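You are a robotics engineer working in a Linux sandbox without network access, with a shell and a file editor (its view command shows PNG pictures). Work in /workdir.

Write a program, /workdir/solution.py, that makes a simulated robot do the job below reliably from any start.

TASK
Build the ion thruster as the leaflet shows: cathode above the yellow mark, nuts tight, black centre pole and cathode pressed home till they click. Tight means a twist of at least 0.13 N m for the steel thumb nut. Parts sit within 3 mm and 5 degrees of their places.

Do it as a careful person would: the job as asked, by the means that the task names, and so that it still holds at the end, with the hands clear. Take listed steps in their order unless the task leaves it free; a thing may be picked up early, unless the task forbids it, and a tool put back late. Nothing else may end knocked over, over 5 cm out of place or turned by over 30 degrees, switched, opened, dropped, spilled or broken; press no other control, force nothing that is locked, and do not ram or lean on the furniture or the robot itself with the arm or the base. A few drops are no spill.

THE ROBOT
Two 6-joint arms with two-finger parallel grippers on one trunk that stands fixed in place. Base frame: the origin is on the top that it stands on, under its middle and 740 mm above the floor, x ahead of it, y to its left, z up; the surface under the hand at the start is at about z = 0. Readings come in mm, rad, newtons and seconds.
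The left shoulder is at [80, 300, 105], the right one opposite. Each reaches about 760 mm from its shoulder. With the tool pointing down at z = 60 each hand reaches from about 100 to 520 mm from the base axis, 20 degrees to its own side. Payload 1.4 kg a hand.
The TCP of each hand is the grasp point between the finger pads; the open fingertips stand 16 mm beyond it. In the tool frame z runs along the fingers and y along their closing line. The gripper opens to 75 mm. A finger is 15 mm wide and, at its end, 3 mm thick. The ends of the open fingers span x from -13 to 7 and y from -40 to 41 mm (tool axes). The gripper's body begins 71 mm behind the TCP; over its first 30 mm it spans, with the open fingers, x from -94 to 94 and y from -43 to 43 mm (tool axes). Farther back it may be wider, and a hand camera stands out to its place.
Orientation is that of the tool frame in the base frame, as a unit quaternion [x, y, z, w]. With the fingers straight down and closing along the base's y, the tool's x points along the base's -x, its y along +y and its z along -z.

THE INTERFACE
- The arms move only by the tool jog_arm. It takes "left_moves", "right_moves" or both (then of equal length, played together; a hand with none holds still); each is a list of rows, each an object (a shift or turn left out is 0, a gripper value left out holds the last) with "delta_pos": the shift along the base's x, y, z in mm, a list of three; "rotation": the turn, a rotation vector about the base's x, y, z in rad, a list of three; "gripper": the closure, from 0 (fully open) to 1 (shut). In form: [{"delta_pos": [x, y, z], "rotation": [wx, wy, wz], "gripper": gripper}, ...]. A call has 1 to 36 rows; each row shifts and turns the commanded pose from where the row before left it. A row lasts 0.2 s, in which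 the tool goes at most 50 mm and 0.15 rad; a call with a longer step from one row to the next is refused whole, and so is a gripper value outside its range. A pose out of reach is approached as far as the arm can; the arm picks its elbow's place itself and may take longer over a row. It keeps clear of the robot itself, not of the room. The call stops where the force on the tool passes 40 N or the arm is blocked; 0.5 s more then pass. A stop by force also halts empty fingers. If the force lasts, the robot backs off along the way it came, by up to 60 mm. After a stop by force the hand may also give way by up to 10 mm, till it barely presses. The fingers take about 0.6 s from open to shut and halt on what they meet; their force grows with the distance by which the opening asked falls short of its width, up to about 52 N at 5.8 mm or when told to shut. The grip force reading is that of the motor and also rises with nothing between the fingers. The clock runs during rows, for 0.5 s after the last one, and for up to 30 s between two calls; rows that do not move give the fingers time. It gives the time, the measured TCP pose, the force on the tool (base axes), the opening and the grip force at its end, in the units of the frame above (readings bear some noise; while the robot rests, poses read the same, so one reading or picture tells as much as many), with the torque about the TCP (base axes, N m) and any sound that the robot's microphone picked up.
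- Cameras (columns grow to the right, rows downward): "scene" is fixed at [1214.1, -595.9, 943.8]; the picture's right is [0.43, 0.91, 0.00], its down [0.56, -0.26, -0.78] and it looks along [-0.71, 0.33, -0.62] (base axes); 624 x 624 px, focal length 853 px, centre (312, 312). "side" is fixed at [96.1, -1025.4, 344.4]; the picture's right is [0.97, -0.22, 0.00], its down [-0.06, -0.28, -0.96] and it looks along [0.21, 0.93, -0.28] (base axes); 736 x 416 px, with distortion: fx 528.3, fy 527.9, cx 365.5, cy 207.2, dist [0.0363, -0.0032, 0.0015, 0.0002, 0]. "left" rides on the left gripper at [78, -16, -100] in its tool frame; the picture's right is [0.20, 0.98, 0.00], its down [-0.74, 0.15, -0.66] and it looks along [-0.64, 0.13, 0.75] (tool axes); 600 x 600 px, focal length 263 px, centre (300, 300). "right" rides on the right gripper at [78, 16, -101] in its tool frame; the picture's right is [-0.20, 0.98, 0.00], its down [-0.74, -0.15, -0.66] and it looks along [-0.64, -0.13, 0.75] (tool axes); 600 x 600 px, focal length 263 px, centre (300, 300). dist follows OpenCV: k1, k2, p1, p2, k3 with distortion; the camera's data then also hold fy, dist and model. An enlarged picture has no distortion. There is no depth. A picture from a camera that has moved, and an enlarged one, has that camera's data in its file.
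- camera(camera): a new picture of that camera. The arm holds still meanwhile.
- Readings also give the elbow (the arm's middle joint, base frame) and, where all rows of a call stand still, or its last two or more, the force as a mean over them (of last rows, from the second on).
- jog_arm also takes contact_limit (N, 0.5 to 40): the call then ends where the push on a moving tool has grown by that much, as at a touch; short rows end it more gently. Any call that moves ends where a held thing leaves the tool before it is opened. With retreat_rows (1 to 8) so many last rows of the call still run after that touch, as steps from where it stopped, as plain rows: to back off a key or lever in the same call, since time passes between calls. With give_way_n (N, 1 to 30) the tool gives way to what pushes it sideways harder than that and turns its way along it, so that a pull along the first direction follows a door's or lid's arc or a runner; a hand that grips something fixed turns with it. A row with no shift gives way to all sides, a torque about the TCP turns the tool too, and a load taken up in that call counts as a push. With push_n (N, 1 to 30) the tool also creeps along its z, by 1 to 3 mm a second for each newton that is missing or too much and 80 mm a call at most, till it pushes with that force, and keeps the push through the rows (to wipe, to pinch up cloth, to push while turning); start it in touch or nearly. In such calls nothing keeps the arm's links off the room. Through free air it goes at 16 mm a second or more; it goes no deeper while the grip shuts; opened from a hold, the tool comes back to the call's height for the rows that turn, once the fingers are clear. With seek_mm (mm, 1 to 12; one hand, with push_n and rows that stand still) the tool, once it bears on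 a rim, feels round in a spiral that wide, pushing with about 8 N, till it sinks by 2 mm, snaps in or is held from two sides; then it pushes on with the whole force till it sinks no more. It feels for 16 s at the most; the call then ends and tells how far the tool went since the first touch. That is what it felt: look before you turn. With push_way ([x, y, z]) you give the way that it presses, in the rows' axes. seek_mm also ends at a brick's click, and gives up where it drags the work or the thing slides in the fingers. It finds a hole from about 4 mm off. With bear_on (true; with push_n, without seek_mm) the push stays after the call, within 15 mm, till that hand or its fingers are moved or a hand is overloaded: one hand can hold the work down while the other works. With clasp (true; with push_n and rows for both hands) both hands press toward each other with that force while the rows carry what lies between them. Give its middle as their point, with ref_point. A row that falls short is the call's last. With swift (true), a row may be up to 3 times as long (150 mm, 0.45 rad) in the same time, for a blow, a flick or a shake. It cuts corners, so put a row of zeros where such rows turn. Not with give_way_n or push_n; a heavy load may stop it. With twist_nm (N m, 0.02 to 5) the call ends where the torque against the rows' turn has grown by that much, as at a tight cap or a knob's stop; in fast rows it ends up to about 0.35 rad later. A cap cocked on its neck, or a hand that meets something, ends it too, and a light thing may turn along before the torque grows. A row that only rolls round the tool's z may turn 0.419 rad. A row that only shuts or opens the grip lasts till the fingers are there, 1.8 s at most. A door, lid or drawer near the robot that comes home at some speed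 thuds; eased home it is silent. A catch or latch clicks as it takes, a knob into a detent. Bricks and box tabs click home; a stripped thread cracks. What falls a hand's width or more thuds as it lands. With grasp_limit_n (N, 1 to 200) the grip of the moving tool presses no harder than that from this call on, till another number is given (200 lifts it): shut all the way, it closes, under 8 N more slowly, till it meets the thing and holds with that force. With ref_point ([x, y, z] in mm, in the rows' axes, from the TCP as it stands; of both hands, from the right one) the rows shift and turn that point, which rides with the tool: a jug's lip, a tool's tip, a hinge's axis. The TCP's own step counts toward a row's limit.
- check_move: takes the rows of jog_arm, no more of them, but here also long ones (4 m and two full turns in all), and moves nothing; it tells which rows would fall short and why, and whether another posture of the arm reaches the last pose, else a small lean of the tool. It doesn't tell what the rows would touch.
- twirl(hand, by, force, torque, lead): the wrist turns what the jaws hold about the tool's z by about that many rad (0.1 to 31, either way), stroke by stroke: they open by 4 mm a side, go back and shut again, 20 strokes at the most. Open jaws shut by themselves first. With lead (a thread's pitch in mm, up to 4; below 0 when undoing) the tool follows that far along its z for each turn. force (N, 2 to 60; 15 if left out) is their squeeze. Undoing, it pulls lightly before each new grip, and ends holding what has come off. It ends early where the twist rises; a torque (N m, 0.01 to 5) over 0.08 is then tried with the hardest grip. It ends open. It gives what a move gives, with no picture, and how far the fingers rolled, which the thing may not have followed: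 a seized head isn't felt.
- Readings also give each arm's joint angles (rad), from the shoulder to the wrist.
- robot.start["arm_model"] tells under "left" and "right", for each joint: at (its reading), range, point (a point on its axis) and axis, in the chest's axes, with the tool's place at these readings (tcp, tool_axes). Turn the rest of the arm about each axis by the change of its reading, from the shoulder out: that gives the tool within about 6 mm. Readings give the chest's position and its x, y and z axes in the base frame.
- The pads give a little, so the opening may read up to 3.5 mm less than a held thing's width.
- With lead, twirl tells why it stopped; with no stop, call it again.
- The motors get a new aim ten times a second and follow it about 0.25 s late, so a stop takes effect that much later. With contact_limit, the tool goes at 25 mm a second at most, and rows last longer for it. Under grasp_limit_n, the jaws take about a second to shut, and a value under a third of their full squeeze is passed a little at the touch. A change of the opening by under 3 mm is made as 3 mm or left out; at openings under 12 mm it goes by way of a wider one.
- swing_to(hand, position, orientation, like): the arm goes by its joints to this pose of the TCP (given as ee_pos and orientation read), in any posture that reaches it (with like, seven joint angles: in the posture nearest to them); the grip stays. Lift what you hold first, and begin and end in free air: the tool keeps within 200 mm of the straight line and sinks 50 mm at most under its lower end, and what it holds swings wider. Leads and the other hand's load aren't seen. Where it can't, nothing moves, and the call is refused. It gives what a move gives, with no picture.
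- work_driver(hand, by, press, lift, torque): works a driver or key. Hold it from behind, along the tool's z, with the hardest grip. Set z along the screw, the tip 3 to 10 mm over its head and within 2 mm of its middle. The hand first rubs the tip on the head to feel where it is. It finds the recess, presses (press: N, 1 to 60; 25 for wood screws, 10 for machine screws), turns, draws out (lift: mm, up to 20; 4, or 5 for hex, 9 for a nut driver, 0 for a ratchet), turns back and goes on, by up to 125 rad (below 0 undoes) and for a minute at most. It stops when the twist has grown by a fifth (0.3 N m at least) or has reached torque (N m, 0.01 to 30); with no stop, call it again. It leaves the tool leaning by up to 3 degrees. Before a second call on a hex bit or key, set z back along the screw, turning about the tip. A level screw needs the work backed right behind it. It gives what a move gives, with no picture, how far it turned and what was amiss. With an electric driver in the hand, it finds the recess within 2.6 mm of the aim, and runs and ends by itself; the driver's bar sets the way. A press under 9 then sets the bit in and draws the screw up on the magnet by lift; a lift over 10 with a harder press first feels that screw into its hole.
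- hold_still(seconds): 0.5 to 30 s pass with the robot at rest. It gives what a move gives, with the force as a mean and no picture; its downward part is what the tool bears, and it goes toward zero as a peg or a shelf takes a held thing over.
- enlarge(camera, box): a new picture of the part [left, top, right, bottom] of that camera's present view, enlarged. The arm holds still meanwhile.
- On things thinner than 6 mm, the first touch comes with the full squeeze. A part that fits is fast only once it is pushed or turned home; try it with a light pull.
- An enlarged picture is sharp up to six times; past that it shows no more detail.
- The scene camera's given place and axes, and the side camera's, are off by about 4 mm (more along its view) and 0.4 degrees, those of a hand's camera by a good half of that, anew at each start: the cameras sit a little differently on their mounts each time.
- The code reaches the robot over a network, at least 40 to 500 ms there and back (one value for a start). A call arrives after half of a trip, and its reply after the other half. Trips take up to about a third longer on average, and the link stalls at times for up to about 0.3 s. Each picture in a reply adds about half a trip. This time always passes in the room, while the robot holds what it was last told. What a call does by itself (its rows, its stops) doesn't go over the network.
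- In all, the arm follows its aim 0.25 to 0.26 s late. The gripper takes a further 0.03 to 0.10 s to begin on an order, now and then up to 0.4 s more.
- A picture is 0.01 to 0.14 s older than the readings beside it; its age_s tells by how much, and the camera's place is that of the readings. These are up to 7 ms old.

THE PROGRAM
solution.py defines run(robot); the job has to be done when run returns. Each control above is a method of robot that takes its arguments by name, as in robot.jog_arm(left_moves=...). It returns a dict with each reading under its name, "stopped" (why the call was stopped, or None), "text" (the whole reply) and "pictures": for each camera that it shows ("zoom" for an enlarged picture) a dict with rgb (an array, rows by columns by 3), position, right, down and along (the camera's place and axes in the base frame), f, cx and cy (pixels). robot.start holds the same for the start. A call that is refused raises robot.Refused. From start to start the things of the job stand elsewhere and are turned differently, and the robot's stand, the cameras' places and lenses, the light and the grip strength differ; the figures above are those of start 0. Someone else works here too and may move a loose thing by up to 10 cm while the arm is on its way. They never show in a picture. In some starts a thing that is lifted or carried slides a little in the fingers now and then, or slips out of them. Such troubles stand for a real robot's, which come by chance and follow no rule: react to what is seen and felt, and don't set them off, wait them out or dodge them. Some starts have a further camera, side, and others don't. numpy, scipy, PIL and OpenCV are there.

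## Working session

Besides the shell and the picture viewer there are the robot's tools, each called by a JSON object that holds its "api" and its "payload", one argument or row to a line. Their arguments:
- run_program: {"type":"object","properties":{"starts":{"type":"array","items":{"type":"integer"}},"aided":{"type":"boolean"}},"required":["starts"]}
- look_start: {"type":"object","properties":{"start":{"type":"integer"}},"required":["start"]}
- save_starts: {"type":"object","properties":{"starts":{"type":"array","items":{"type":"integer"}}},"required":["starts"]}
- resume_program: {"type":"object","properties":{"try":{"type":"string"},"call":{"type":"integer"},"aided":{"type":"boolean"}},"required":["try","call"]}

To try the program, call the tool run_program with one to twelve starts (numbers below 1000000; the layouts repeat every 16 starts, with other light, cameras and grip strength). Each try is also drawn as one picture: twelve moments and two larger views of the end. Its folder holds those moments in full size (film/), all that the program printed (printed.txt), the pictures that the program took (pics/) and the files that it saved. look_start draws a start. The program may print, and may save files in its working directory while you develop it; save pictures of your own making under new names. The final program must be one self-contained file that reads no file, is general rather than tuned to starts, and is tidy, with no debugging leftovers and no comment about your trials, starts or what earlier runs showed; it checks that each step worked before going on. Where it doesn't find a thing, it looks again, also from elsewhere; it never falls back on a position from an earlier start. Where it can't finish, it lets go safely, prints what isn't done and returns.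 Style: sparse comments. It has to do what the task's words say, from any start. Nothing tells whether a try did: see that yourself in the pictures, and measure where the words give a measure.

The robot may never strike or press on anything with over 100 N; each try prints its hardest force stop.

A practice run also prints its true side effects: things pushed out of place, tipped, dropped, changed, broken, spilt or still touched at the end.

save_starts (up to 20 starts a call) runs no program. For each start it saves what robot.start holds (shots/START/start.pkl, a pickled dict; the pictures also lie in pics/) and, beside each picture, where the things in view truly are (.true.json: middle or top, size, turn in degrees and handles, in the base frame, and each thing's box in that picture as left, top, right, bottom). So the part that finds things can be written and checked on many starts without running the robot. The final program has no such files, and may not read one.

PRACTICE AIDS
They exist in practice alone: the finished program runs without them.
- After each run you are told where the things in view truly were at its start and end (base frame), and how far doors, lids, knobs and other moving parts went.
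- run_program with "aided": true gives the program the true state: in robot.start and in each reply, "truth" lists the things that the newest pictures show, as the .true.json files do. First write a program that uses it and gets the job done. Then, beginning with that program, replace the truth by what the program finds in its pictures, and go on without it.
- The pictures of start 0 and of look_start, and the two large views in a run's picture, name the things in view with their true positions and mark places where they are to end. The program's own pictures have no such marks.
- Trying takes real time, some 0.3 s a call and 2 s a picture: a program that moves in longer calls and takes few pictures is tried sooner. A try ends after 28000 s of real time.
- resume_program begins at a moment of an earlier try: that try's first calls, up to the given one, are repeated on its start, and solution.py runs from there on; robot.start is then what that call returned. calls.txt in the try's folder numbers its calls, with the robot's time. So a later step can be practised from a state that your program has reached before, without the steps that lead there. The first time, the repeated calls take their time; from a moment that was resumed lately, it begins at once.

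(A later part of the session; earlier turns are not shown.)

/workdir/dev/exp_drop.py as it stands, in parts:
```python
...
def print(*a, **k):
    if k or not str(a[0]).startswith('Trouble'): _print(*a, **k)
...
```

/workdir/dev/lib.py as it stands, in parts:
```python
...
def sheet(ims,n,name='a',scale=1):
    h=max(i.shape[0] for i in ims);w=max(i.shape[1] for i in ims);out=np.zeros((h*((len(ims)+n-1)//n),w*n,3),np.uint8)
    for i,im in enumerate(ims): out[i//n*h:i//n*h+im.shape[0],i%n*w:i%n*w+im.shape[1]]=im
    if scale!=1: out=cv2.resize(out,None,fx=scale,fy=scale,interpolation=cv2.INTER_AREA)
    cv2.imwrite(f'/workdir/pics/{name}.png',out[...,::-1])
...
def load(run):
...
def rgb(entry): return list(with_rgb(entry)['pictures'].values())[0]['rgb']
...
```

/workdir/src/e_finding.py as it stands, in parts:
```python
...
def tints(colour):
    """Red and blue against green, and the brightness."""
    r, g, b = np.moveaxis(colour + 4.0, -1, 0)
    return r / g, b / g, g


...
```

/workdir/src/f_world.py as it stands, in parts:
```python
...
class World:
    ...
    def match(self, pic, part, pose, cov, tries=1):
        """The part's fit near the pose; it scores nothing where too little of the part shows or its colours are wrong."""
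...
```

View /workdir/pics/a.png

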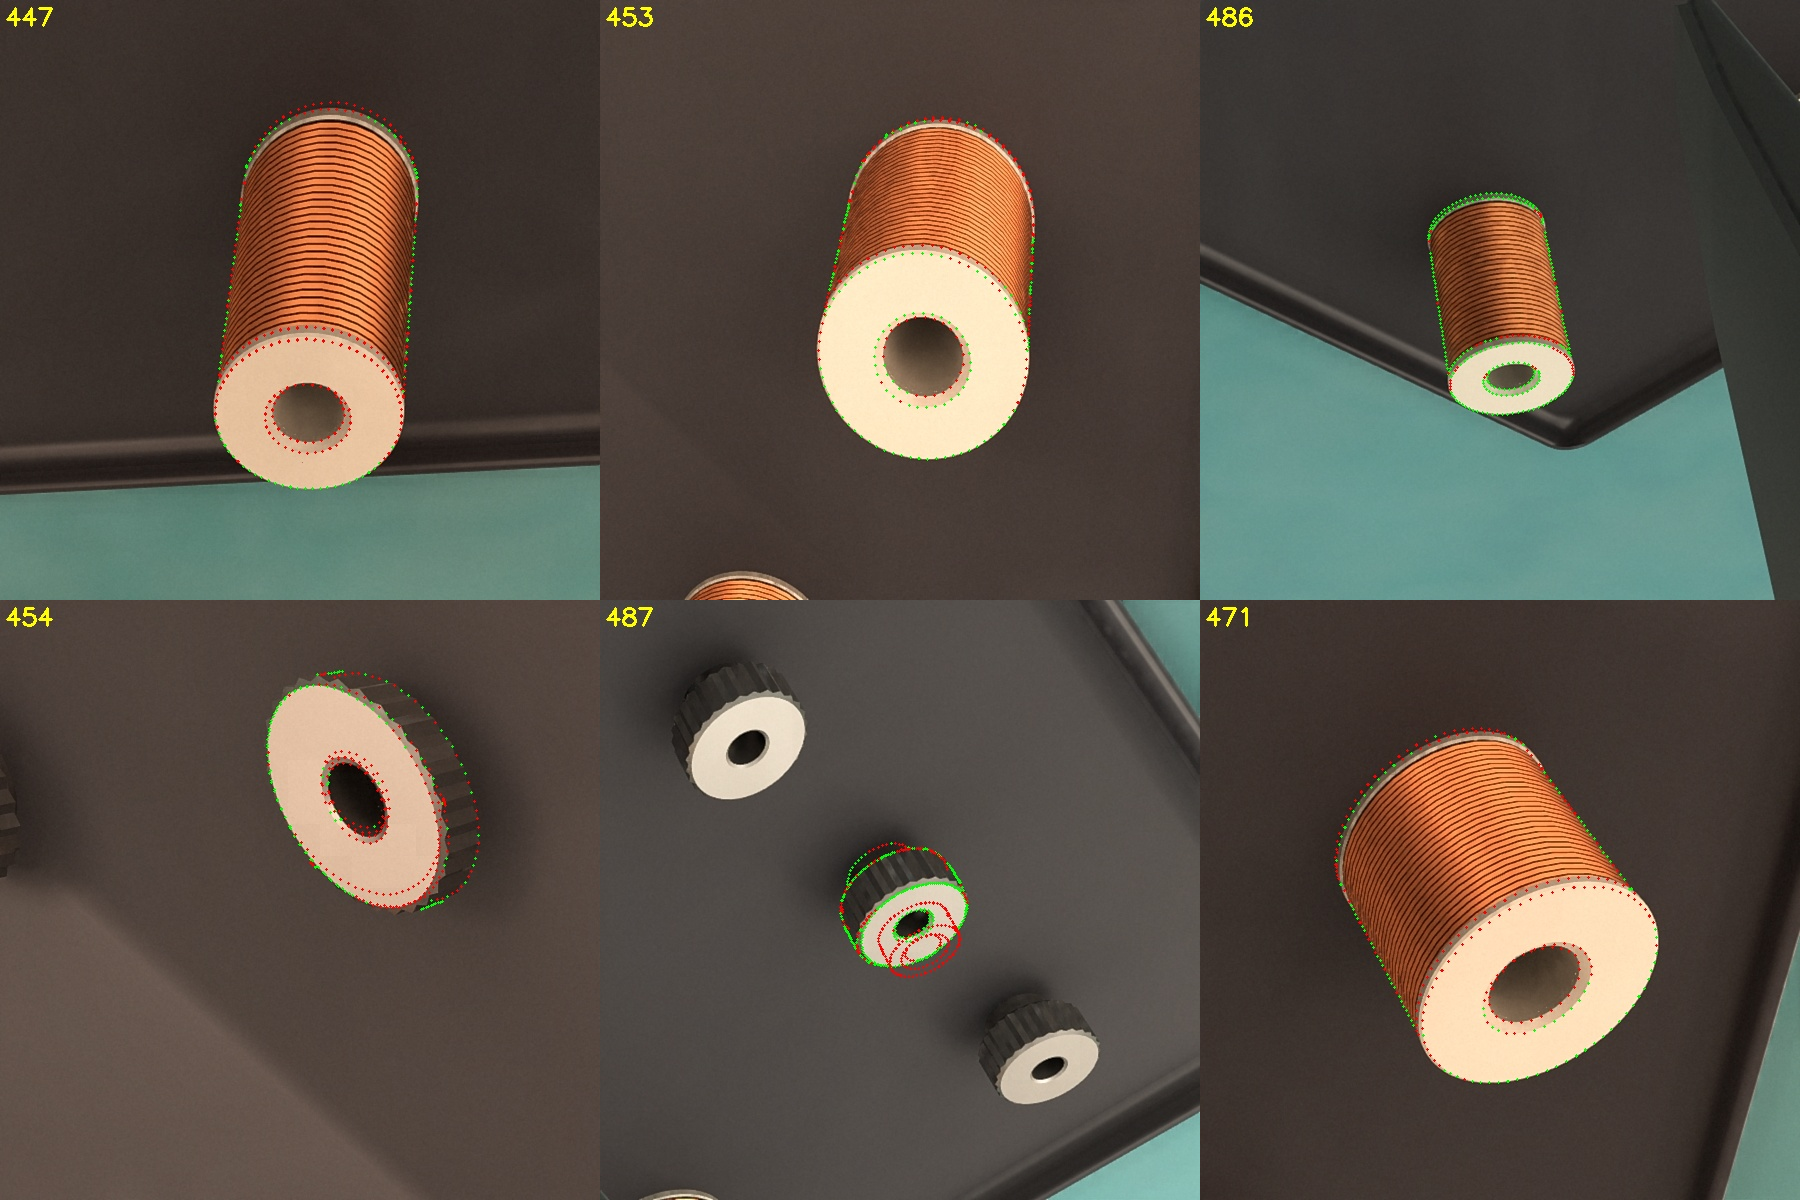

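```bash
cd /workdir; cat dev/lib.py dev/off.py; cat src/d_arm*; ls runs/029_start36/pics | head -8; ls shots | head -50 | tr '\n' ' '; df -h . | tail -1
```

```text
import pickle,json,glob,sys,time
for _f in sorted(glob.glob('/workdir/src/*.py')): exec(compile(open(_f).read(),_f,'exec'))
np.set_printoptions(precision=2,suppress=True,linewidth=200)
def overlay(pic,body,blockers=(),k=1,im=None):
    if im is None: im=cv2.resize(pic.rgb,None,fx=k,fy=k,interpolation=cv2.INTER_CUBIC)
    P,D=visible_edges(pic,body,blockers)
    if len(P)<2: return im
    uv,t=pic.tangents(apply(body.pose,P),D@body.pose[:3,:3].T);at,_=edges_across(pic,uv,t,3)
    for q,o in zip(uv,np.abs(at).min(1)): cv2.circle(im,tuple(np.round((q+.5)*k-.5).astype(int)),1,(0,255,0) if o<1.1 else (255,0,0),-1)
    return im
def sheet(ims,n,name='a',scale=1):
    h=max(i.shape[0] for i in ims);w=max(i.shape[1] for i in ims);out=np.zeros((h*((len(ims)+n-1)//n),w*n,3),np.uint8)
    for i,im in enumerate(ims): out[i//n*h:i//n*h+im.shape[0],i%n*w:i%n*w+im.shape[1]]=im
    if scale!=1: out=cv2.resize(out,None,fx=scale,fy=scale,interpolation=cv2.INTER_AREA)
    cv2.imwrite(f'/workdir/pics/{name}.png',out[...,::-1])
def fit_dims(make,D,views,fixed,cov,sig=(3,2,1.5,1.2,1,.8,.7,.6,.6),blockers=lambda k:()):
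    names=list(D);d=np.array([D[k] for k in names],float);d0=d.copy();nd=len(d);poses=[v[1] for v in views];mk=lambda d:make(**dict(zip(names,d)))
    for s in sig:
        sh=mk(d);shs=[mk(d+1e-4*u) for u in np.eye(nd)];H=np.eye(nd)*2;g=2*(d0-d);sc=[]
        for k,(pic,p0) in enumerate(views):
            f=settle(pic,Body(sh,poses[k]),poses[k],cov,blockers(k),2*s);T=poses[k]=f.pose;sc.append(f.score);eye=apply(inv(T),pic.eye)
            P,Dn=sh.outline(eye);W=apply(T,P);ok=pic.sees(W,blockers(k))&~Body(sh,T).hides(W,pic.eye,-.15)
            uv,t=pic.tangents(W[ok],Dn[ok]@T[:3,:3].T);at,st=edges_across(pic,uv,t,np.ceil(3*s));A=image_rates(pic,T,P[ok],np.c_[t[:,1],-t[:,0]])
            Ps=[q.outline(eye)[0] for q in shs];B=np.array([(((Q-P)[ok]/1e-4)*A[:,:3]).sum(1) if len(Q)==len(P) and np.abs(Q-P).max()<.01 else 0*A[:,0] for Q in Ps]).T
            w=np.sqrt(st/(st.max(1,keepdims=True)+6))*np.exp(-.5*(at/s)**2);w/=w.sum(1,keepdims=True)+.1;W1=w.sum(1);r=(w*at).sum(1)/(W1+1e-9);q=np.sqrt(W1)
            A=np.vstack([A*q[:,None],np.diag([.01,.01,.01,1,1,1])]);B=np.vstack([B*q[:,None],np.zeros((6,nd))]);r=np.r_[r*q,np.zeros(6)]
            Q=np.linalg.qr(A)[0];B=B-Q@(Q.T@B);H+=B.T@B;g+=B.T@r
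        for nme in fixed: i=names.index(nme);H[i,i]+=1e8;g[i]+=1e8*(d0[i]-d[i])
        d=d+np.linalg.solve(H,g)
    print({k:float(round(v,2)) for k,v in zip(names,d)},np.array(sc))
    return mk(d),poses

def load(run):
    out=[];f=open(f'/workdir/runs/{run}/log.pkl','rb')
    while True:
        try: out.append(pickle.load(f))
        except Exception: break
    files=sorted((p for p in glob.glob(f'/workdir/runs/{run}/pics/*.png')),key=lambda p:int(p.split('/')[-1].split('_')[0]))
    rest=[p for p in files if not p.split('/')[-1].startswith('000_')]
    shots=[(k,v) for e in out[1:] for k,v in e[3]['pictures'].items()]
    for k,v in out[0][3]['pictures'].items(): v['file']=f'/workdir/runs/{run}/pics/000_{k}.png'
    if len(rest)!=len(shots): print('picture count differs',len(rest),len(shots))
    for (k,v),p in zip(shots[::-1],rest[::-1]): v['file']=p
    return out
def with_rgb(entry):
    reply=dict(entry[3]);reply['pictures']={k:dict(v,rgb=np.ascontiguousarray(cv2.imread(v['file'])[...,::-1])) for k,v in reply['pictures'].items()};return reply
def rgb(entry): return list(with_rgb(entry)['pictures'].values())[0]['rgb']
def turn(x,y,z): return nudge(np.array([0,0,0,x,y,z],float))
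import re
def views(run,pat,shape,most=4,every=1):
    L={e[0]:e for e in load(run)};V=[]
    for n,m in re.findall(rf'\[(\d+) \d+s\] +fit {pat}.* at \[(.*?)\]',open(f'/workdir/runs/{run}/debug.txt').read())[::every][:most]:
        p=np.array(m.split(),float);pic=Picture(list(with_rgb(L[int(n)])['pictures'].values())[0])
        c=pic.eye+pic.pose[:3,2]*norm(p+shape.middle-pic.eye)-shape.middle
        fs=[fit(pic,Body(shape,shift(*q)),spread(5,3),tries=3) for q in (p,c)];f=max(fs,key=lambda f:f.score*(f.count>100))
        if f.score>.45: V.append((pic,f.pose))
    return V
# offline tools: restore a saved state
from lib import *
import os
_c=os.getcwd();os.makedirs('/tmp/off',exist_ok=True);os.chdir('/tmp/off')
exec(open('/workdir/dev/hooks.py').read())
os.chdir(_c)
def note(*a):
    if VERB: print(*a)
VERB=False
class Dummy:
    start={'pictures':{}};Refused=Exception
def state(path):
    c=os.getcwd();p=sorted(glob.glob('/workdir/runs/'+path),key=lambda p:int(p.split('/')[-1].split('_')[1]))[-1];os.chdir('/tmp/off');b=restore(Dummy(),_b64.b64encode(open(p,'rb').read()));os.chdir(c);return b
NAME={'small coil':SMALL_COIL,'large coil':LARGE_COIL,'ceramic channel':CHANNEL,'anode ring':RING,'centre pole':POLE,'pole plate':PLATE,'steel thumb nut':NUT,'hollow cathode':CATHODE,'cathode holder':HOLDER}
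def flat(t): return [t] if isinstance(t, dict) and 'centre' in t else [x for v in (t.values() if isinstance(t, dict) else t) for x in flat(v)] if isinstance(t, (dict, list)) else []
def shot(b,e):
    arm=next(a for a in b.arms if a.side==e[2]['camera']);pic=Picture(list(with_rgb(e)['pictures'].values())[0]);pic.n=e[0]
    pic.arm,pic.gap,pic.q=arm,OPENING,backward(inv(arm.base)@pic.pose@inv(arm.given_mount));return arm.posed(pic)
def zooms(run):
    return [(int(n),eval(t)) for n,t in re.findall(r'\[(\d+) \d+s\] ZOOM (.*)',open(f'/workdir/runs/{run}/debug.txt').read())]
fit=_fit0
_state0=state
def state(path):
    b=_state0(path);B=b.world.belief;b.world.__dict__.setdefault('fumbles',[])
    upgrade(b);return b
# ---------------------------------------------------------------- arms

SHOULDER, UPPER_ARM, FOREARM, FOREARM_BEND, WRIST_LINK = (20.0, 105.0), 264.0, 252.2, 0.2403, 74.0
WRIST = np.array([-44.0, 0.0, -166.3])  # in the tool frame
LOWEST = np.array([-2.2, -1.5, 0.42, -1.536, -1.536, -2.059])
HIGHEST = np.array([2.2, 2.0, 3.0, 1.536, 1.536, 2.059])
SQUEEZE = 50
TYPICAL = np.array([0.0, 0.45, 1.45, 1.25, 0.0, 0.0])

# What the readings don't know of an arm: joint offsets, sag, the places of base and tool, play, and a shift with the wrist folded.
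OFFSETS, SAG, BASE, TOOL, PLAY, DRIFT, FOLD = (slice(*ends) for ends in pairwise((0, 6, 10, 16, 22, 28, 31, 34)))
DOUBT = np.r_[np.array([1, 1.5, 1.5, 4, 3, 3]) * DEG, np.full(4, 0.8 * DEG), 6, 6, 6, np.full(3, 0.4 * DEG),
              1.5, 1.5, 1.5, np.full(3, 0.6 * DEG), np.array([0.08, 0.04, 0.04, 0.08, 0.08, 0.1]) * DEG, 0.3, 0.3, 0.3, 6, 6, 6]


def linkage(q):
    """Shoulder, elbow, wrist joint and wrist centre about the arm's base. q is azimuth, three pitches, tilt, roll."""
    out = vector(np.cos(q[..., 0]), np.sin(q[..., 0]), 0)
    points = [SHOULDER[0] * out + SHOULDER[1] * UP]
    pitches = np.moveaxis(np.cumsum(q[..., 1:4], -1) - [0, FOREARM_BEND, 0], -1, 0)[..., None]
    for length, a in zip((UPPER_ARM, FOREARM, WRIST_LINK), pitches):
        points.append(points[-1] + length * (np.sin(a) * out + np.cos(a) * UP))
    return points


def forward(q):
    R = (yaw(q[..., 0]) @ pitch(q[..., 1:4].sum(-1) - np.pi) @ roll(-q[..., 4]) @ yaw(-q[..., 5]) @ DOWN)[..., :3, :3]
    return frame(R, linkage(q)[3] - R @ WRIST)


def backward(T):
    """The joints for tool poses about the arm's base; out of reach, the elbow is past its limit."""
    centre = T[..., :3, 3] + T[..., :3, :3] @ WRIST
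    azimuth = heading(centre)
    M = yaw(-azimuth) @ T @ DOWN
    hand = np.pi + np.arctan2(M[..., 0, 2], M[..., 2, 2])
    r = norm(centre[..., :2], axis=-1) - SHOULDER[0] - WRIST_LINK * np.sin(hand)
    z = centre[..., 2] - SHOULDER[1] - WRIST_LINK * np.cos(hand)
    bend = np.arccos(np.clip((r * r + z * z - UPPER_ARM ** 2 - FOREARM ** 2) / (2 * UPPER_ARM * FOREARM), -1, 1))
    shoulder = np.arctan2(r, z) - np.arctan2(FOREARM * np.sin(bend), UPPER_ARM + FOREARM * np.cos(bend))
    elbow = bend + FOREARM_BEND
    return vector(azimuth, shoulder, elbow, hand - shoulder - elbow, np.arcsin(M[..., 1, 2].clip(-1, 1)),
                  -np.arctan2(M[..., 1, 0], M[..., 1, 1]))


def margin(q):
    """How far the joints are from their limits; the last bend of the elbow adds little reach."""
    return np.minimum((q - LOWEST) * [1, 1, 0.3, 1, 1, 1], HIGHEST - q).min(-1)


def bending(q, errors):
    """True joint angles less read ones."""
    weight = (forward(q) @ [-35, 0, -120, 1])[..., :3]
    levers = [(yaw(-q[..., 0])[..., :3, :3] @ (weight - p)[..., None])[..., 0] / 300 for p in linkage(q)]
    sag = errors[..., SAG] * vector(levers[0][..., 0], levers[1][..., 0], levers[2][..., 0], levers[3][..., 1])
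    return errors[..., OFFSETS] + errors[..., PLAY] + sag @ np.eye(4, 6, 1)


def folding(q, errors):
    return frame(p=errors[..., FOLD] * (q[..., 4:5] / 1.45) ** 8)


class Belief:
    """A Kalman filter over the errors of both arms and the fixture's x, y and turn."""

    def __init__(self):
        self.x = np.zeros(2 * len(DOUBT) + 3)
        self.P = np.diag(np.r_[DOUBT, DOUBT, 1, 1, 1] ** 2)

    def rates(self, pose_of, x):
        poses = pose_of(x + 1e-4 * np.eye(len(x) + 1, len(x), -1))
        return poses[0], offset(inv(poses[0]) @ poses[1:]).T / 1e-4

    def doubt(self, pose_of):
        H = self.rates(pose_of, self.x)[1]
        return H @ self.P @ H.T

    def update(self, pose_of, measured, info, noise):
        x = self.x
        for _ in range(3):
            expected, H = self.rates(pose_of, x)
            gain = self.P @ H.T @ np.linalg.solve(np.eye(6) + info @ (H @ self.P @ H.T + noise), info)
            x = self.x + gain @ (offset(inv(expected) @ measured) + H @ (x - self.x))
        P = self.P - gain @ H @ self.P
        self.x, self.P = x, (P + P.T) / 2

    def fade(self, which, keep, sigma):
        self.x[which] *= keep
        self.P[which] *= keep
        self.P[:, which] *= keep
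        self.P[which, which] += (1 - keep ** 2) * sigma ** 2


class Arm:
    """Poses going in and out are true ones, as far as the belief knows; read and q are in the robot's terms."""

    def __init__(self, robot, side, belief):
        self.robot, self.side, self.belief = robot, side, belief
        self.outward = 1 if side == "left" else -1
        self.errors = np.arange(len(DOUBT)) + len(DOUBT) * (side == "right")
        foot = np.add(robot.start["arm_model"][side]["point"][0], robot.start["chest position"])
        self.base = shift(foot[0], foot[1], 0)
        self.held, self.hold, self.heard, self.squeezing = None, None, [], False
        self.take(robot.start)
        self.lens = Picture(robot.start["pictures"][side])
        self.given_mount = self.mount = inv(self.read) @ self.lens.pose

    def take(self, reply):
        self.reply = reply
        self.read = frame(Rotation.from_quat(reply[self.side + "_orientation"]).as_matrix(), reply[self.side + "_ee_pos"])
        self.gap, self.twist = reply[self.side + "_finger_gap"], reply[self.side + "_ft_torque"][2]
        self.q = backward(inv(self.base) @ self.read)
        self.heard += str(reply.get("heard") or "").replace(",", " ").split()

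    def true_base(self, errors):
        moved = forward(TYPICAL + bending(TYPICAL, errors) - errors[..., PLAY]) - forward(TYPICAL)
        return self.base @ frame(p=errors[..., DRIFT] - moved[..., :3, 3]) @ nudge(errors[..., BASE])

    def tool_at(self, q, x=None):
        errors = (self.belief.x if x is None else x)[..., self.errors]
        return folding(q, errors) @ self.true_base(errors) @ forward(q + bending(q, errors)) @ nudge(errors[..., TOOL])

    @property
    def tool(self):
        return self.tool_at(self.q)

    def joints(self, tool):
        errors = self.belief.x[self.errors]
        base, flange = inv(self.true_base(errors)), tool @ inv(nudge(errors[TOOL]))
        q = backward(base @ flange)
        if norm(errors[FOLD]) > 0.1:
            q = backward(base @ folding(q, -errors) @ flange)
        return q - bending(q - errors[OFFSETS], errors)

    def margin(self, q):
        return np.minimum(margin(q), margin(q + self.belief.x[self.errors][OFFSETS]) + 0.02)

    def picture(self, box=None):
        if box is None:
            data = self.robot.camera(camera=self.side)["pictures"][self.side]
        else:
            data = self.robot.enlarge(camera=self.side, box=[int(v) for v in box])["pictures"]["zoom"]
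        pic = Picture(data)
        pic.arm, pic.gap, pic.q = self, self.gap, backward(inv(self.base) @ pic.pose @ inv(self.given_mount))
        return self.posed(pic)

    def posed(self, pic):
        pic.tool = self.tool_at(pic.q)
        pic.pose, pic.hand = pic.tool @ self.mount, gripper(pic.tool, pic.gap)
        return pic

    def view(self, P, q=None, blockers=()):
        """Which of the points the hand camera has in view, past the hand."""
        self.lens.q, self.lens.gap = (self.q, self.gap) if q is None else (q, OPENING)
        return self.posed(self.lens).sees(P, blockers)

    def zoom(self, points, rim=8.0):
        """An enlarged picture that takes in the points, with rim mm to spare."""
        Q = apply(inv(self.tool @ self.mount), points)
        size, depth = len(self.lens.rgb), np.maximum(Q[:, 2:], 20)
        uv = np.vstack([(Q[:, :2] + d) / depth for d in (rim, -rim)]) * self.lens.f + self.lens.centre
        lo, hi = uv.min(0).clip(0, size), uv.max(0).clip(0, size)
        half = int(np.clip((hi - lo).max(), size / 6, size) / 2)
        middle = np.clip((lo + hi) // 2, half, size - half)
        return self.picture([*(middle - half), *(middle + half)])

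    def jog(self, rows, **options):
        """Plays the rows; tells whether they ran to their end."""
        before = self.q
        for i in range(0, len(rows), 36):
            self.take(self.robot.jog_arm(**{self.side + "_moves": rows[i:i + 36]}, **options))
            if self.reply["stopped"]:
                break
        moved, loose = np.abs(self.q - before), np.r_[PLAY, DRIFT]
        self.belief.fade(self.errors[loose], 0.9 * np.exp(-moved.sum() / 0.6), DOUBT[loose])
        self.belief.fade(self.errors[FOLD], np.exp(-(moved[4] / 0.4) ** 2), DOUBT[FOLD])
        if self.held and self.gap < self.held.kind.span(inv(self.hold)) - 6:
            self.held.pose, part, self.held = self.tool @ self.hold, self.held, None
            raise Lost(part, "slipped out of the fingers")
        return not self.reply["stopped"]

    def rows(self, postures, step, swing):
        rows, last = [], self.read
        for T in self.base @ forward(np.array(postures)):
            move, spin = T[:3, 3] - last[:3, 3], offset(T @ inv(last))[3:]
            n = int(1 + max(norm(move) / step, norm(spin) / swing))
            rows += [{"delta_pos": (move / n).tolist(), "rotation": (spin / n).tolist()}] * n
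            last = T
        return rows

    def follow(self, postures, step=35.0, within=4.0, **options):
        """Goes through the postures and makes up for what the soft joints lag at the end."""
        for _ in range(4):
            if not self.jog(self.rows(postures, step, 0.3 if options.get("swift") else 0.13), **options):
                return False
            postures = postures[-1:]
            lag = offset(inv(self.read) @ self.base @ forward(postures[0]))
            if max(norm(lag[:3]), 40 * norm(lag[3:])) < within:
                break
        return True

    def move(self, *tools, step=12.0, within=2.0, **options):
        """Goes straight through the poses."""
        postures = self.joints(np.array(tools))
        if self.margin(postures).min() < -0.01:
            raise Trouble("a pose is out of reach")
        return self.follow(postures, step, within, **options)

    def rise(self, height):
        """Goes straight up, as far as it can, till the fingertips and their load are at that height."""
        low = (self.tool @ [0, 0, TIP, 1])[2]
        if self.held:
            low = min(low, apply(self.tool @ self.hold, self.held.shape.corners)[:, 2].min())
        way = self.joints(shift(0, 0, np.arange(5, max(6, height - low), 5)) @ self.tool)
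        way = way[np.cumprod(self.margin(way) > 0.02) > 0]
        if len(way) > 1:
            self.follow(way)

    def open(self, gap):
        self.held, self.squeezing = None, False
        self.jog([{"gripper": float(np.clip(1 - gap / OPENING, 0, 1))}])

    def shut(self):
        self.squeezing = True
        self.jog([{"gripper": 1.0}], grasp_limit_n=SQUEEZE)
000_left.json
000_left.png
000_right.json
000_right.png
000_scene.json
000_scene.png
000_side.json
000_side.png
0 1 10 11 12 13 14 15 2 3 4 5 6 7 8 9 /dev/vda        252G   15G   67G  18% /
```

```bash
cd /workdir/dev; cat > cast.py <<'EOF'
from lib import *
import os
runs={}
for d in sorted(os.listdir('/workdir/runs')):
    m=re.match(r'(\d+)_start(\d+)$',d)
    if m and os.path.exists(f'/workdir/runs/{d}/pics/000_scene.png'): runs[int(m[2])]=d
ims=[]
for s,d in sorted(runs.items()):
    out=[]
    for side in ('left','right'):
        im=cv2.imread(f'/workdir/runs/{d}/pics/000_{side}.png')[...,::-1]
        c=cv2.GaussianBlur(im.astype(np.float32),(0,0),2)[::4,::4].reshape(-1,3)
        red,blue,light=tints(c)
        g=(red<0.85)&(blue>0.7)&(blue<1.2)&(light>60)
        out.append(f'mat {np.median(red[g]):.2f} {np.median(blue[g]):.2f} {np.median(light[g]):.0f} n{g.mean():.2f}')
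        t=cv2.resize(im,(200,200),interpolation=cv2.INTER_AREA).copy();cv2.putText(t,f'{s}{side[0]}',(3,15),0,.5,(255,255,0),1);ims.append(t)
    print(s,*out)
sheet(ims,10)
EOF
python cast.py
```

```text
0 mat 0.70 0.97 151 n0.33 mat 0.68 0.99 142 n0.31
1 mat 0.63 1.04 127 n0.44 mat 0.62 1.05 135 n0.38
2 mat 0.66 1.00 158 n0.40 mat 0.66 1.03 164 n0.55
3 mat 0.63 1.06 180 n0.32 mat 0.63 1.04 166 n0.32
4 mat 0.62 1.07 179 n0.44 mat 0.67 1.03 147 n0.20
5 mat 0.67 0.97 146 n0.28 mat 0.68 0.97 161 n0.34
6 mat 0.64 1.01 152 n0.45 mat 0.65 1.00 140 n0.24
7 mat 0.67 1.04 181 n0.32 mat 0.66 1.03 162 n0.36
8 mat 0.67 0.98 150 n0.36 mat 0.69 0.97 133 n0.27
9 mat 0.64 1.00 152 n0.33 mat 0.62 1.00 139 n0.29
10 mat 0.61 1.07 203 n0.41 mat 0.61 1.07 176 n0.25
11 mat 0.63 1.02 166 n0.44 mat 0.61 1.05 154 n0.37
12 mat 0.66 0.99 142 n0.42 mat 0.66 1.01 131 n0.35
13 mat 0.67 0.96 174 n0.33 mat 0.67 0.97 153 n0.25
14 mat 0.69 0.95 158 n0.30 mat 0.70 0.95 139 n0.31
15 mat 0.67 1.03 168 n0.39 mat 0.67 1.02 162 n0.24
16 mat 0.64 1.03 154 n0.34 mat 0.64 1.07 146 n0.31
17 mat 0.63 1.06 106 n0.43 mat 0.64 1.05 142 n0.37
18 mat 0.61 1.02 136 n0.41 mat 0.62 0.98 165 n0.57
19 mat 0.64 1.02 182 n0.31 mat 0.65 1.01 151 n0.31
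20 mat 0.64 1.03 152 n0.43 mat 0.64 1.04 126 n0.19
21 mat 0.70 0.96 165 n0.28 mat 0.70 0.96 166 n0.36
22 mat 0.67 0.97 158 n0.45 mat 0.67 0.95 161 n0.24
23 mat 0.67 0.99 213 n0.32 mat 0.65 1.00 182 n0.37
24 mat 0.65 1.01 194 n0.36 mat 0.59 1.04 153 n0.28
25 mat 0.62 1.04 143 n0.33 mat 0.63 1.02 144 n0.29
26 mat 0.65 1.00 143 n0.39 mat 0.64 1.01 124 n0.24
27 mat 0.62 1.05 159 n0.43 mat 0.64 1.04 159 n0.37
28 mat 0.63 1.06 137 n0.44 mat 0.63 1.06 183 n0.36
29 mat 0.64 1.03 153 n0.33 mat 0.64 1.03 139 n0.24
30 mat 0.63 1.07 170 n0.31 mat 0.60 1.08 142 n0.30
31 mat 0.69 0.97 185 n0.38 mat 0.67 0.99 152 n0.25
32 mat 0.72 0.98 187 n0.33 mat 0.65 1.06 182 n0.32
33 mat 0.67 0.99 129 n0.43 mat 0.68 1.01 156 n0.37
34 mat 0.64 1.03 152 n0.40 mat 0.66 1.02 196 n0.57
35 mat 0.66 0.99 177 n0.31 mat 0.70 0.95 169 n0.43
36 mat 0.76 0.91 148 n0.42 mat 0.69 0.95 139 n0.21
37 mat 0.67 0.96 181 n0.28 mat 0.66 0.96 184 n0.46
38 mat 0.63 1.04 143 n0.46 mat 0.61 1.08 136 n0.24
39 mat 0.66 0.99 181 n0.32 mat 0.64 1.00 178 n0.37
```

View /workdir/pics/a.png

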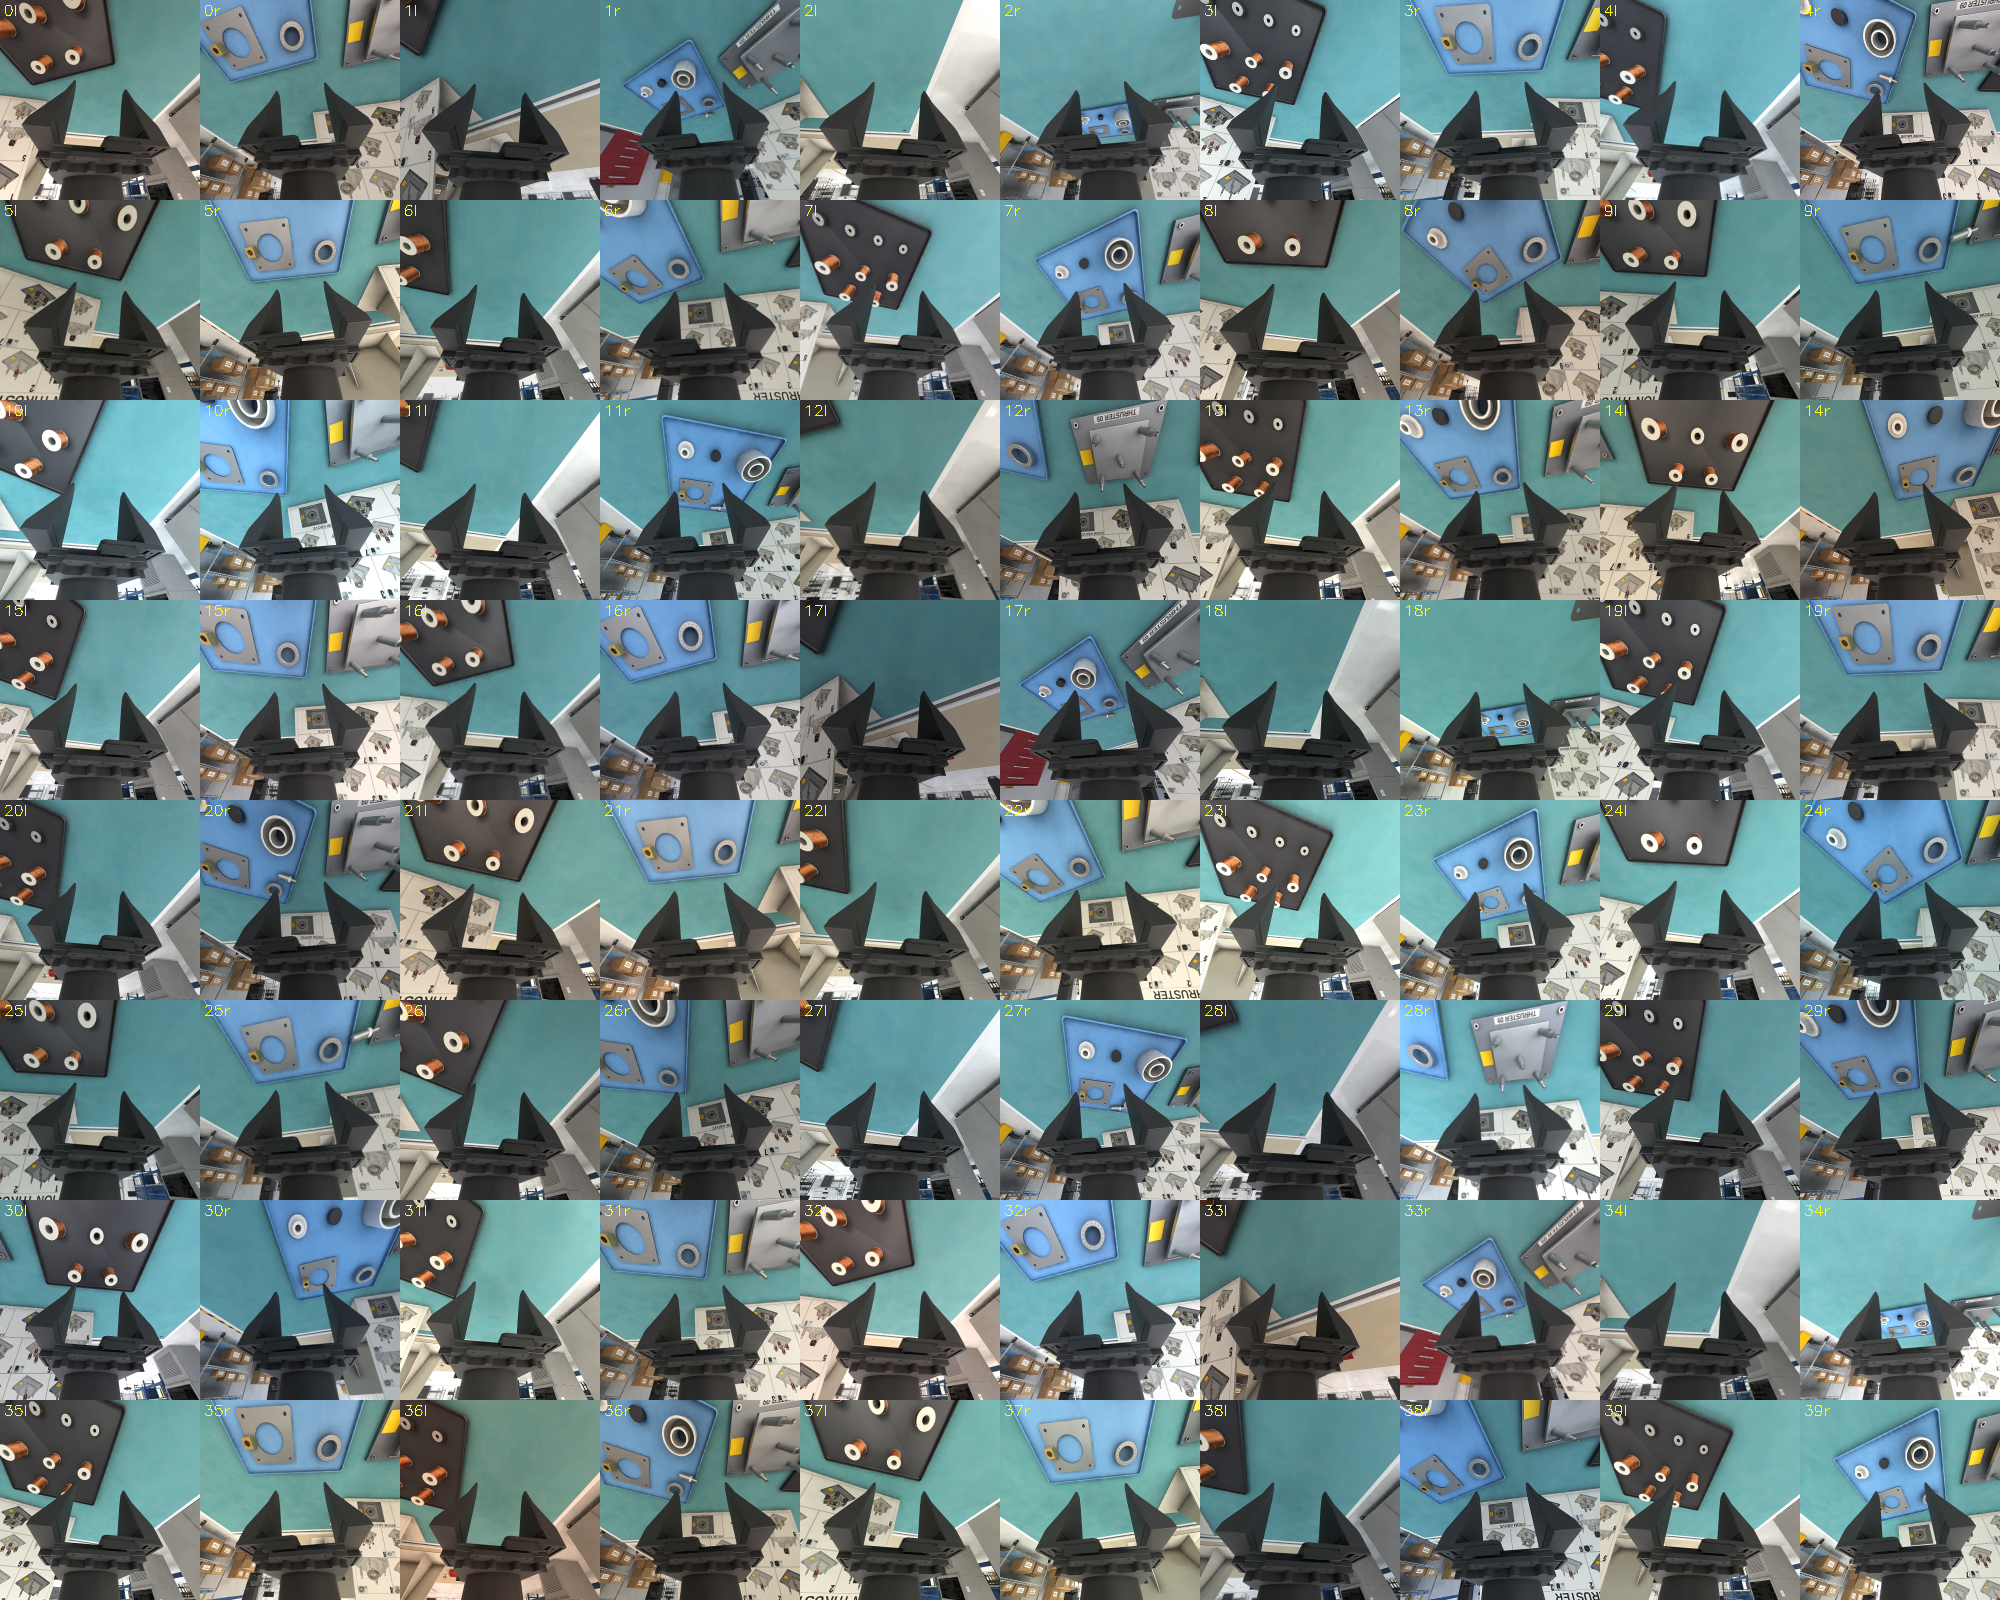

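```bash
cd /workdir/dev; cat > cast2.py <<'EOF'
from lib import *
for run in ('029_start36','029_start32','029_start30','026_start24'):
  L=load(run)
  for side in ('left','right'):
    print(run,side)
    k=0
    for e in L[1:600]:
        if e[1]=='camera' and e[2]['camera']==side:
            im=rgb(e);c=cv2.GaussianBlur(im.astype(np.float32),(0,0),2)
            red,blue,light=tints(c);y,x=np.mgrid[:600,:600];r=np.hypot(x-300,y-300)
            g=(red<0.88)&(blue>0.7)&(blue<1.2)&(light>60)
            g=cv2.erode(g.astype(np.uint8),np.ones((9,9)))>0
            s=''
            for a in (0,100,170,240,310):
                m=g&(r>a)&(r<a+70+30*(a==0));s+=f' | {np.median(red[m]):.2f} {np.median(blue[m]):.2f} {np.median(light[m]):3.0f}' if m.sum()>300 else ' |              '
            b=c[540:590,270:330].reshape(-1,3).mean(0)
            print(f'{e[0]:4d}',s,'  body',np.round(tints(b),2));k+=1
            if k>4:break
EOF
python cast2.py
```

```text
029_start36 left
  26  | 0.76 0.90 141 | 0.76 0.90 143 | 0.76 0.91 147 | 0.75 0.91 150 | 0.75 0.91 150   body [ 1.19  0.87 52.83]
  33  | 0.76 0.91 156 | 0.75 0.91 153 | 0.76 0.91 151 | 0.76 0.91 151 | 0.76 0.90 150   body [ 1.18  0.87 56.25]
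  40  | 0.75 0.91 166 | 0.76 0.91 164 | 0.76 0.91 162 | 0.76 0.91 161 | 0.76 0.91 165   body [ 1.18  0.87 60.23]
  45  | 0.75 0.91 154 | 0.75 0.91 154 | 0.76 0.91 154 | 0.76 0.91 154 | 0.77 0.91 157   body [ 1.18  0.87 52.05]
  50  | 0.76 0.91 174 | 0.76 0.91 173 | 0.76 0.91 171 | 0.76 0.91 170 | 0.77 0.91 174   body [ 1.18  0.88 59.68]
029_start36 right
  12  | 0.68 0.95 150 | 0.69 0.95 143 | 0.69 0.94 145 | 0.69 0.95 149 | 0.70 0.94 150   body [ 1.06  0.92 37.94]
  58  | 0.69 0.94 154 | 0.69 0.94 158 | 0.69 0.94 158 | 0.69 0.95 159 | 0.68 0.95 153   body [ 1.06  0.91 40.93]
  65  | 0.69 0.95 157 | 0.69 0.95 151 | 0.69 0.94 156 | 0.69 0.95 159 | 0.70 0.94 160   body [ 1.06  0.92 41.2 ]
  72  | 0.69 0.94 156 | 0.69 0.94 160 | 0.69 0.95 163 | 0.69 0.95 164 | 0.69 0.95 164   body [ 1.06  0.92 43.41]
  79  | 0.68 0.95 147 | 0.68 0.95 155 | 0.68 0.95 161 | 0.69 0.95 160 | 0.69 0.94 142   body [ 1.06  0.92 41.45]
029_start32 left
  26  | 0.72 0.97 168 | 0.72 0.98 164 | 0.72 0.98 163 | 0.71 0.98 167 | 0.71 0.98 167   body [ 1.11  0.95 57.03]
  38  | 0.71 0.98 179 | 0.71 0.98 194 | 0.71 0.98 193 | 0.71 0.98 178 | 0.71 0.98 171   body [ 1.1   0.96 60.76]
  43  | 0.71 0.98 183 | 0.71 0.98 176 | 0.71 0.98 170 | 0.71 0.98 168 | 0.71 0.98 166   body [ 1.1   0.96 59.66]
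  47  | 0.71 0.98 181 | 0.72 0.98 181 | 0.71 0.98 175 | 0.71 0.98 175 | 0.73 0.98 180   body [ 1.09  0.96 55.29]
  49  | 0.70 0.98 162 | 0.70 0.98 160 | 0.71 0.98 158 | 0.70 0.98 153 | 0.71 0.99 158   body [ 1.1   0.96 48.85]
029_start32 right
  12  | 0.65 1.05 170 | 0.64 1.06 165 | 0.65 1.05 171 | 0.65 1.05 176 | 0.66 1.05 182   body [ 0.99  1.04 46.67]
  55  | 0.66 1.05 178 | 0.66 1.05 183 | 0.66 1.05 180 | 0.65 1.06 181 | 0.65 1.06 171   body [ 0.99  1.04 49.3 ]
  58  | 0.65 1.05 177 | 0.65 1.06 174 | 0.65 1.05 178 | 0.66 1.05 183 | 0.66 1.05 188   body [ 0.99  1.05 48.34]
  62  | 0.65 1.06 177 | 0.65 1.05 183 | 0.65 1.05 187 | 0.65 1.05 186 | 0.65 1.05 190   body [ 0.99  1.04 48.27]
  68  | 0.65 1.05 172 | 0.65 1.06 175 | 0.65 1.06 173 | 0.65 1.06 171 | 0.66 1.06 159   body [ 0.98  1.05 46.24]
029_start30 left
  27  | 0.63 1.06 164 | 0.63 1.07 166 | 0.63 1.07 165 | 0.63 1.07 166 | 0.63 1.07 161   body [ 0.98  1.05 58.51]
  36  | 0.63 1.07 166 | 0.63 1.07 166 | 0.63 1.07 170 | 0.63 1.07 169 | 0.63 1.06 166   body [ 0.98  1.05 59.12]
  41  | 0.62 1.07 149 | 0.63 1.07 149 | 0.62 1.07 149 | 0.63 1.07 150 | 0.62 1.07 150   body [ 0.98  1.05 52.01]
  44  | 0.62 1.07 167 | 0.62 1.07 176 | 0.63 1.07 177 | 0.63 1.07 172 | 0.63 1.07 172   body [ 0.97  1.05 50.19]
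  47  | 0.63 1.07 195 | 0.63 1.07 198 | 0.63 1.07 191 | 0.63 1.07 186 | 0.64 1.07 191   body [ 0.98  1.05 58.09]
029_start30 right
  12  | 0.61 1.08 150 | 0.61 1.09 161 | 0.61 1.08 156 | 0.61 1.08 160 | 0.61 1.08 160   body [ 0.95  1.07 43.44]
  52  | 0.61 1.08 153 | 0.61 1.08 155 | 0.61 1.08 153 | 0.61 1.09 154 | 0.61 1.09 147   body [ 0.95  1.06 42.57]
  57  | 0.61 1.09 144 | 0.61 1.08 163 | 0.61 1.08 151 | 0.61 1.08 157 | 0.61 1.08 156   body [ 0.95  1.06 42.38]
  63  | 0.61 1.08 146 | 0.61 1.08 153 | 0.61 1.08 154 | 0.61 1.08 153 | 0.60 1.08 152   body [ 0.95  1.06 42.7 ]
  65  | 0.61 1.08 158 | 0.61 1.08 154 | 0.60 1.08 153 | 0.60 1.08 150 | 0.61 1.08 150   body [ 0.93  1.08 39.96]
026_start24 left
  28  | 0.64 1.00 178 | 0.65 1.00 182 | 0.64 1.00 180 | 0.65 1.01 184 | 0.64 1.01 179   body [ 0.99  0.98 66.87]
  37  | 0.64 1.01 173 | 0.64 1.01 190 | 0.64 1.01 193 | 0.64 1.01 178 | 0.65 1.00 170   body [ 0.99  0.98 64.42]
  41  | 0.64 1.01 191 | 0.64 1.01 194 | 0.64 1.01 176 | 0.64 1.01 176 | 0.64 1.01 178   body [ 0.99  0.98 66.4 ]
  47  | 0.64 1.01 190 | 0.64 1.01 192 | 0.64 1.01 194 | 0.65 1.01 188 | 0.65 1.01 191   body [ 0.99  0.98 60.7 ]
  50  | 0.64 1.01 177 | 0.65 1.01 176 | 0.65 1.01 173 | 0.65 1.01 171 | 0.65 1.01 174   body [ 0.99  0.98 55.37]
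026_start24 right
  12  | 0.59 1.04 146 | 0.59 1.04 148 | 0.59 1.04 153 | 0.60 1.04 158 | 0.60 1.03 152   body [ 0.92  1.02 41.16]
  57  | 0.60 1.03 156 | 0.60 1.04 162 | 0.60 1.04 162 | 0.60 1.04 164 | 0.61 1.04 150   body [ 0.92  1.01 41.66]
  62  | 0.59 1.04 141 | 0.59 1.04 142 | 0.59 1.04 148 | 0.60 1.04 152 | 0.61 1.03 149   body [ 0.91  1.02 39.1 ]
  66  | 0.59 1.04 152 | 0.60 1.04 157 | 0.59 1.04 157 | 0.59 1.04 157 | 0.59 1.04 155   body [ 0.92  1.02 41.  ]
  69  | 0.59 1.04 159 | 0.59 1.04 167 | 0.59 1.04 165 | 0.60 1.04 164 | 0.59 1.05 164   body [ 0.92  1.02 43.25]
```

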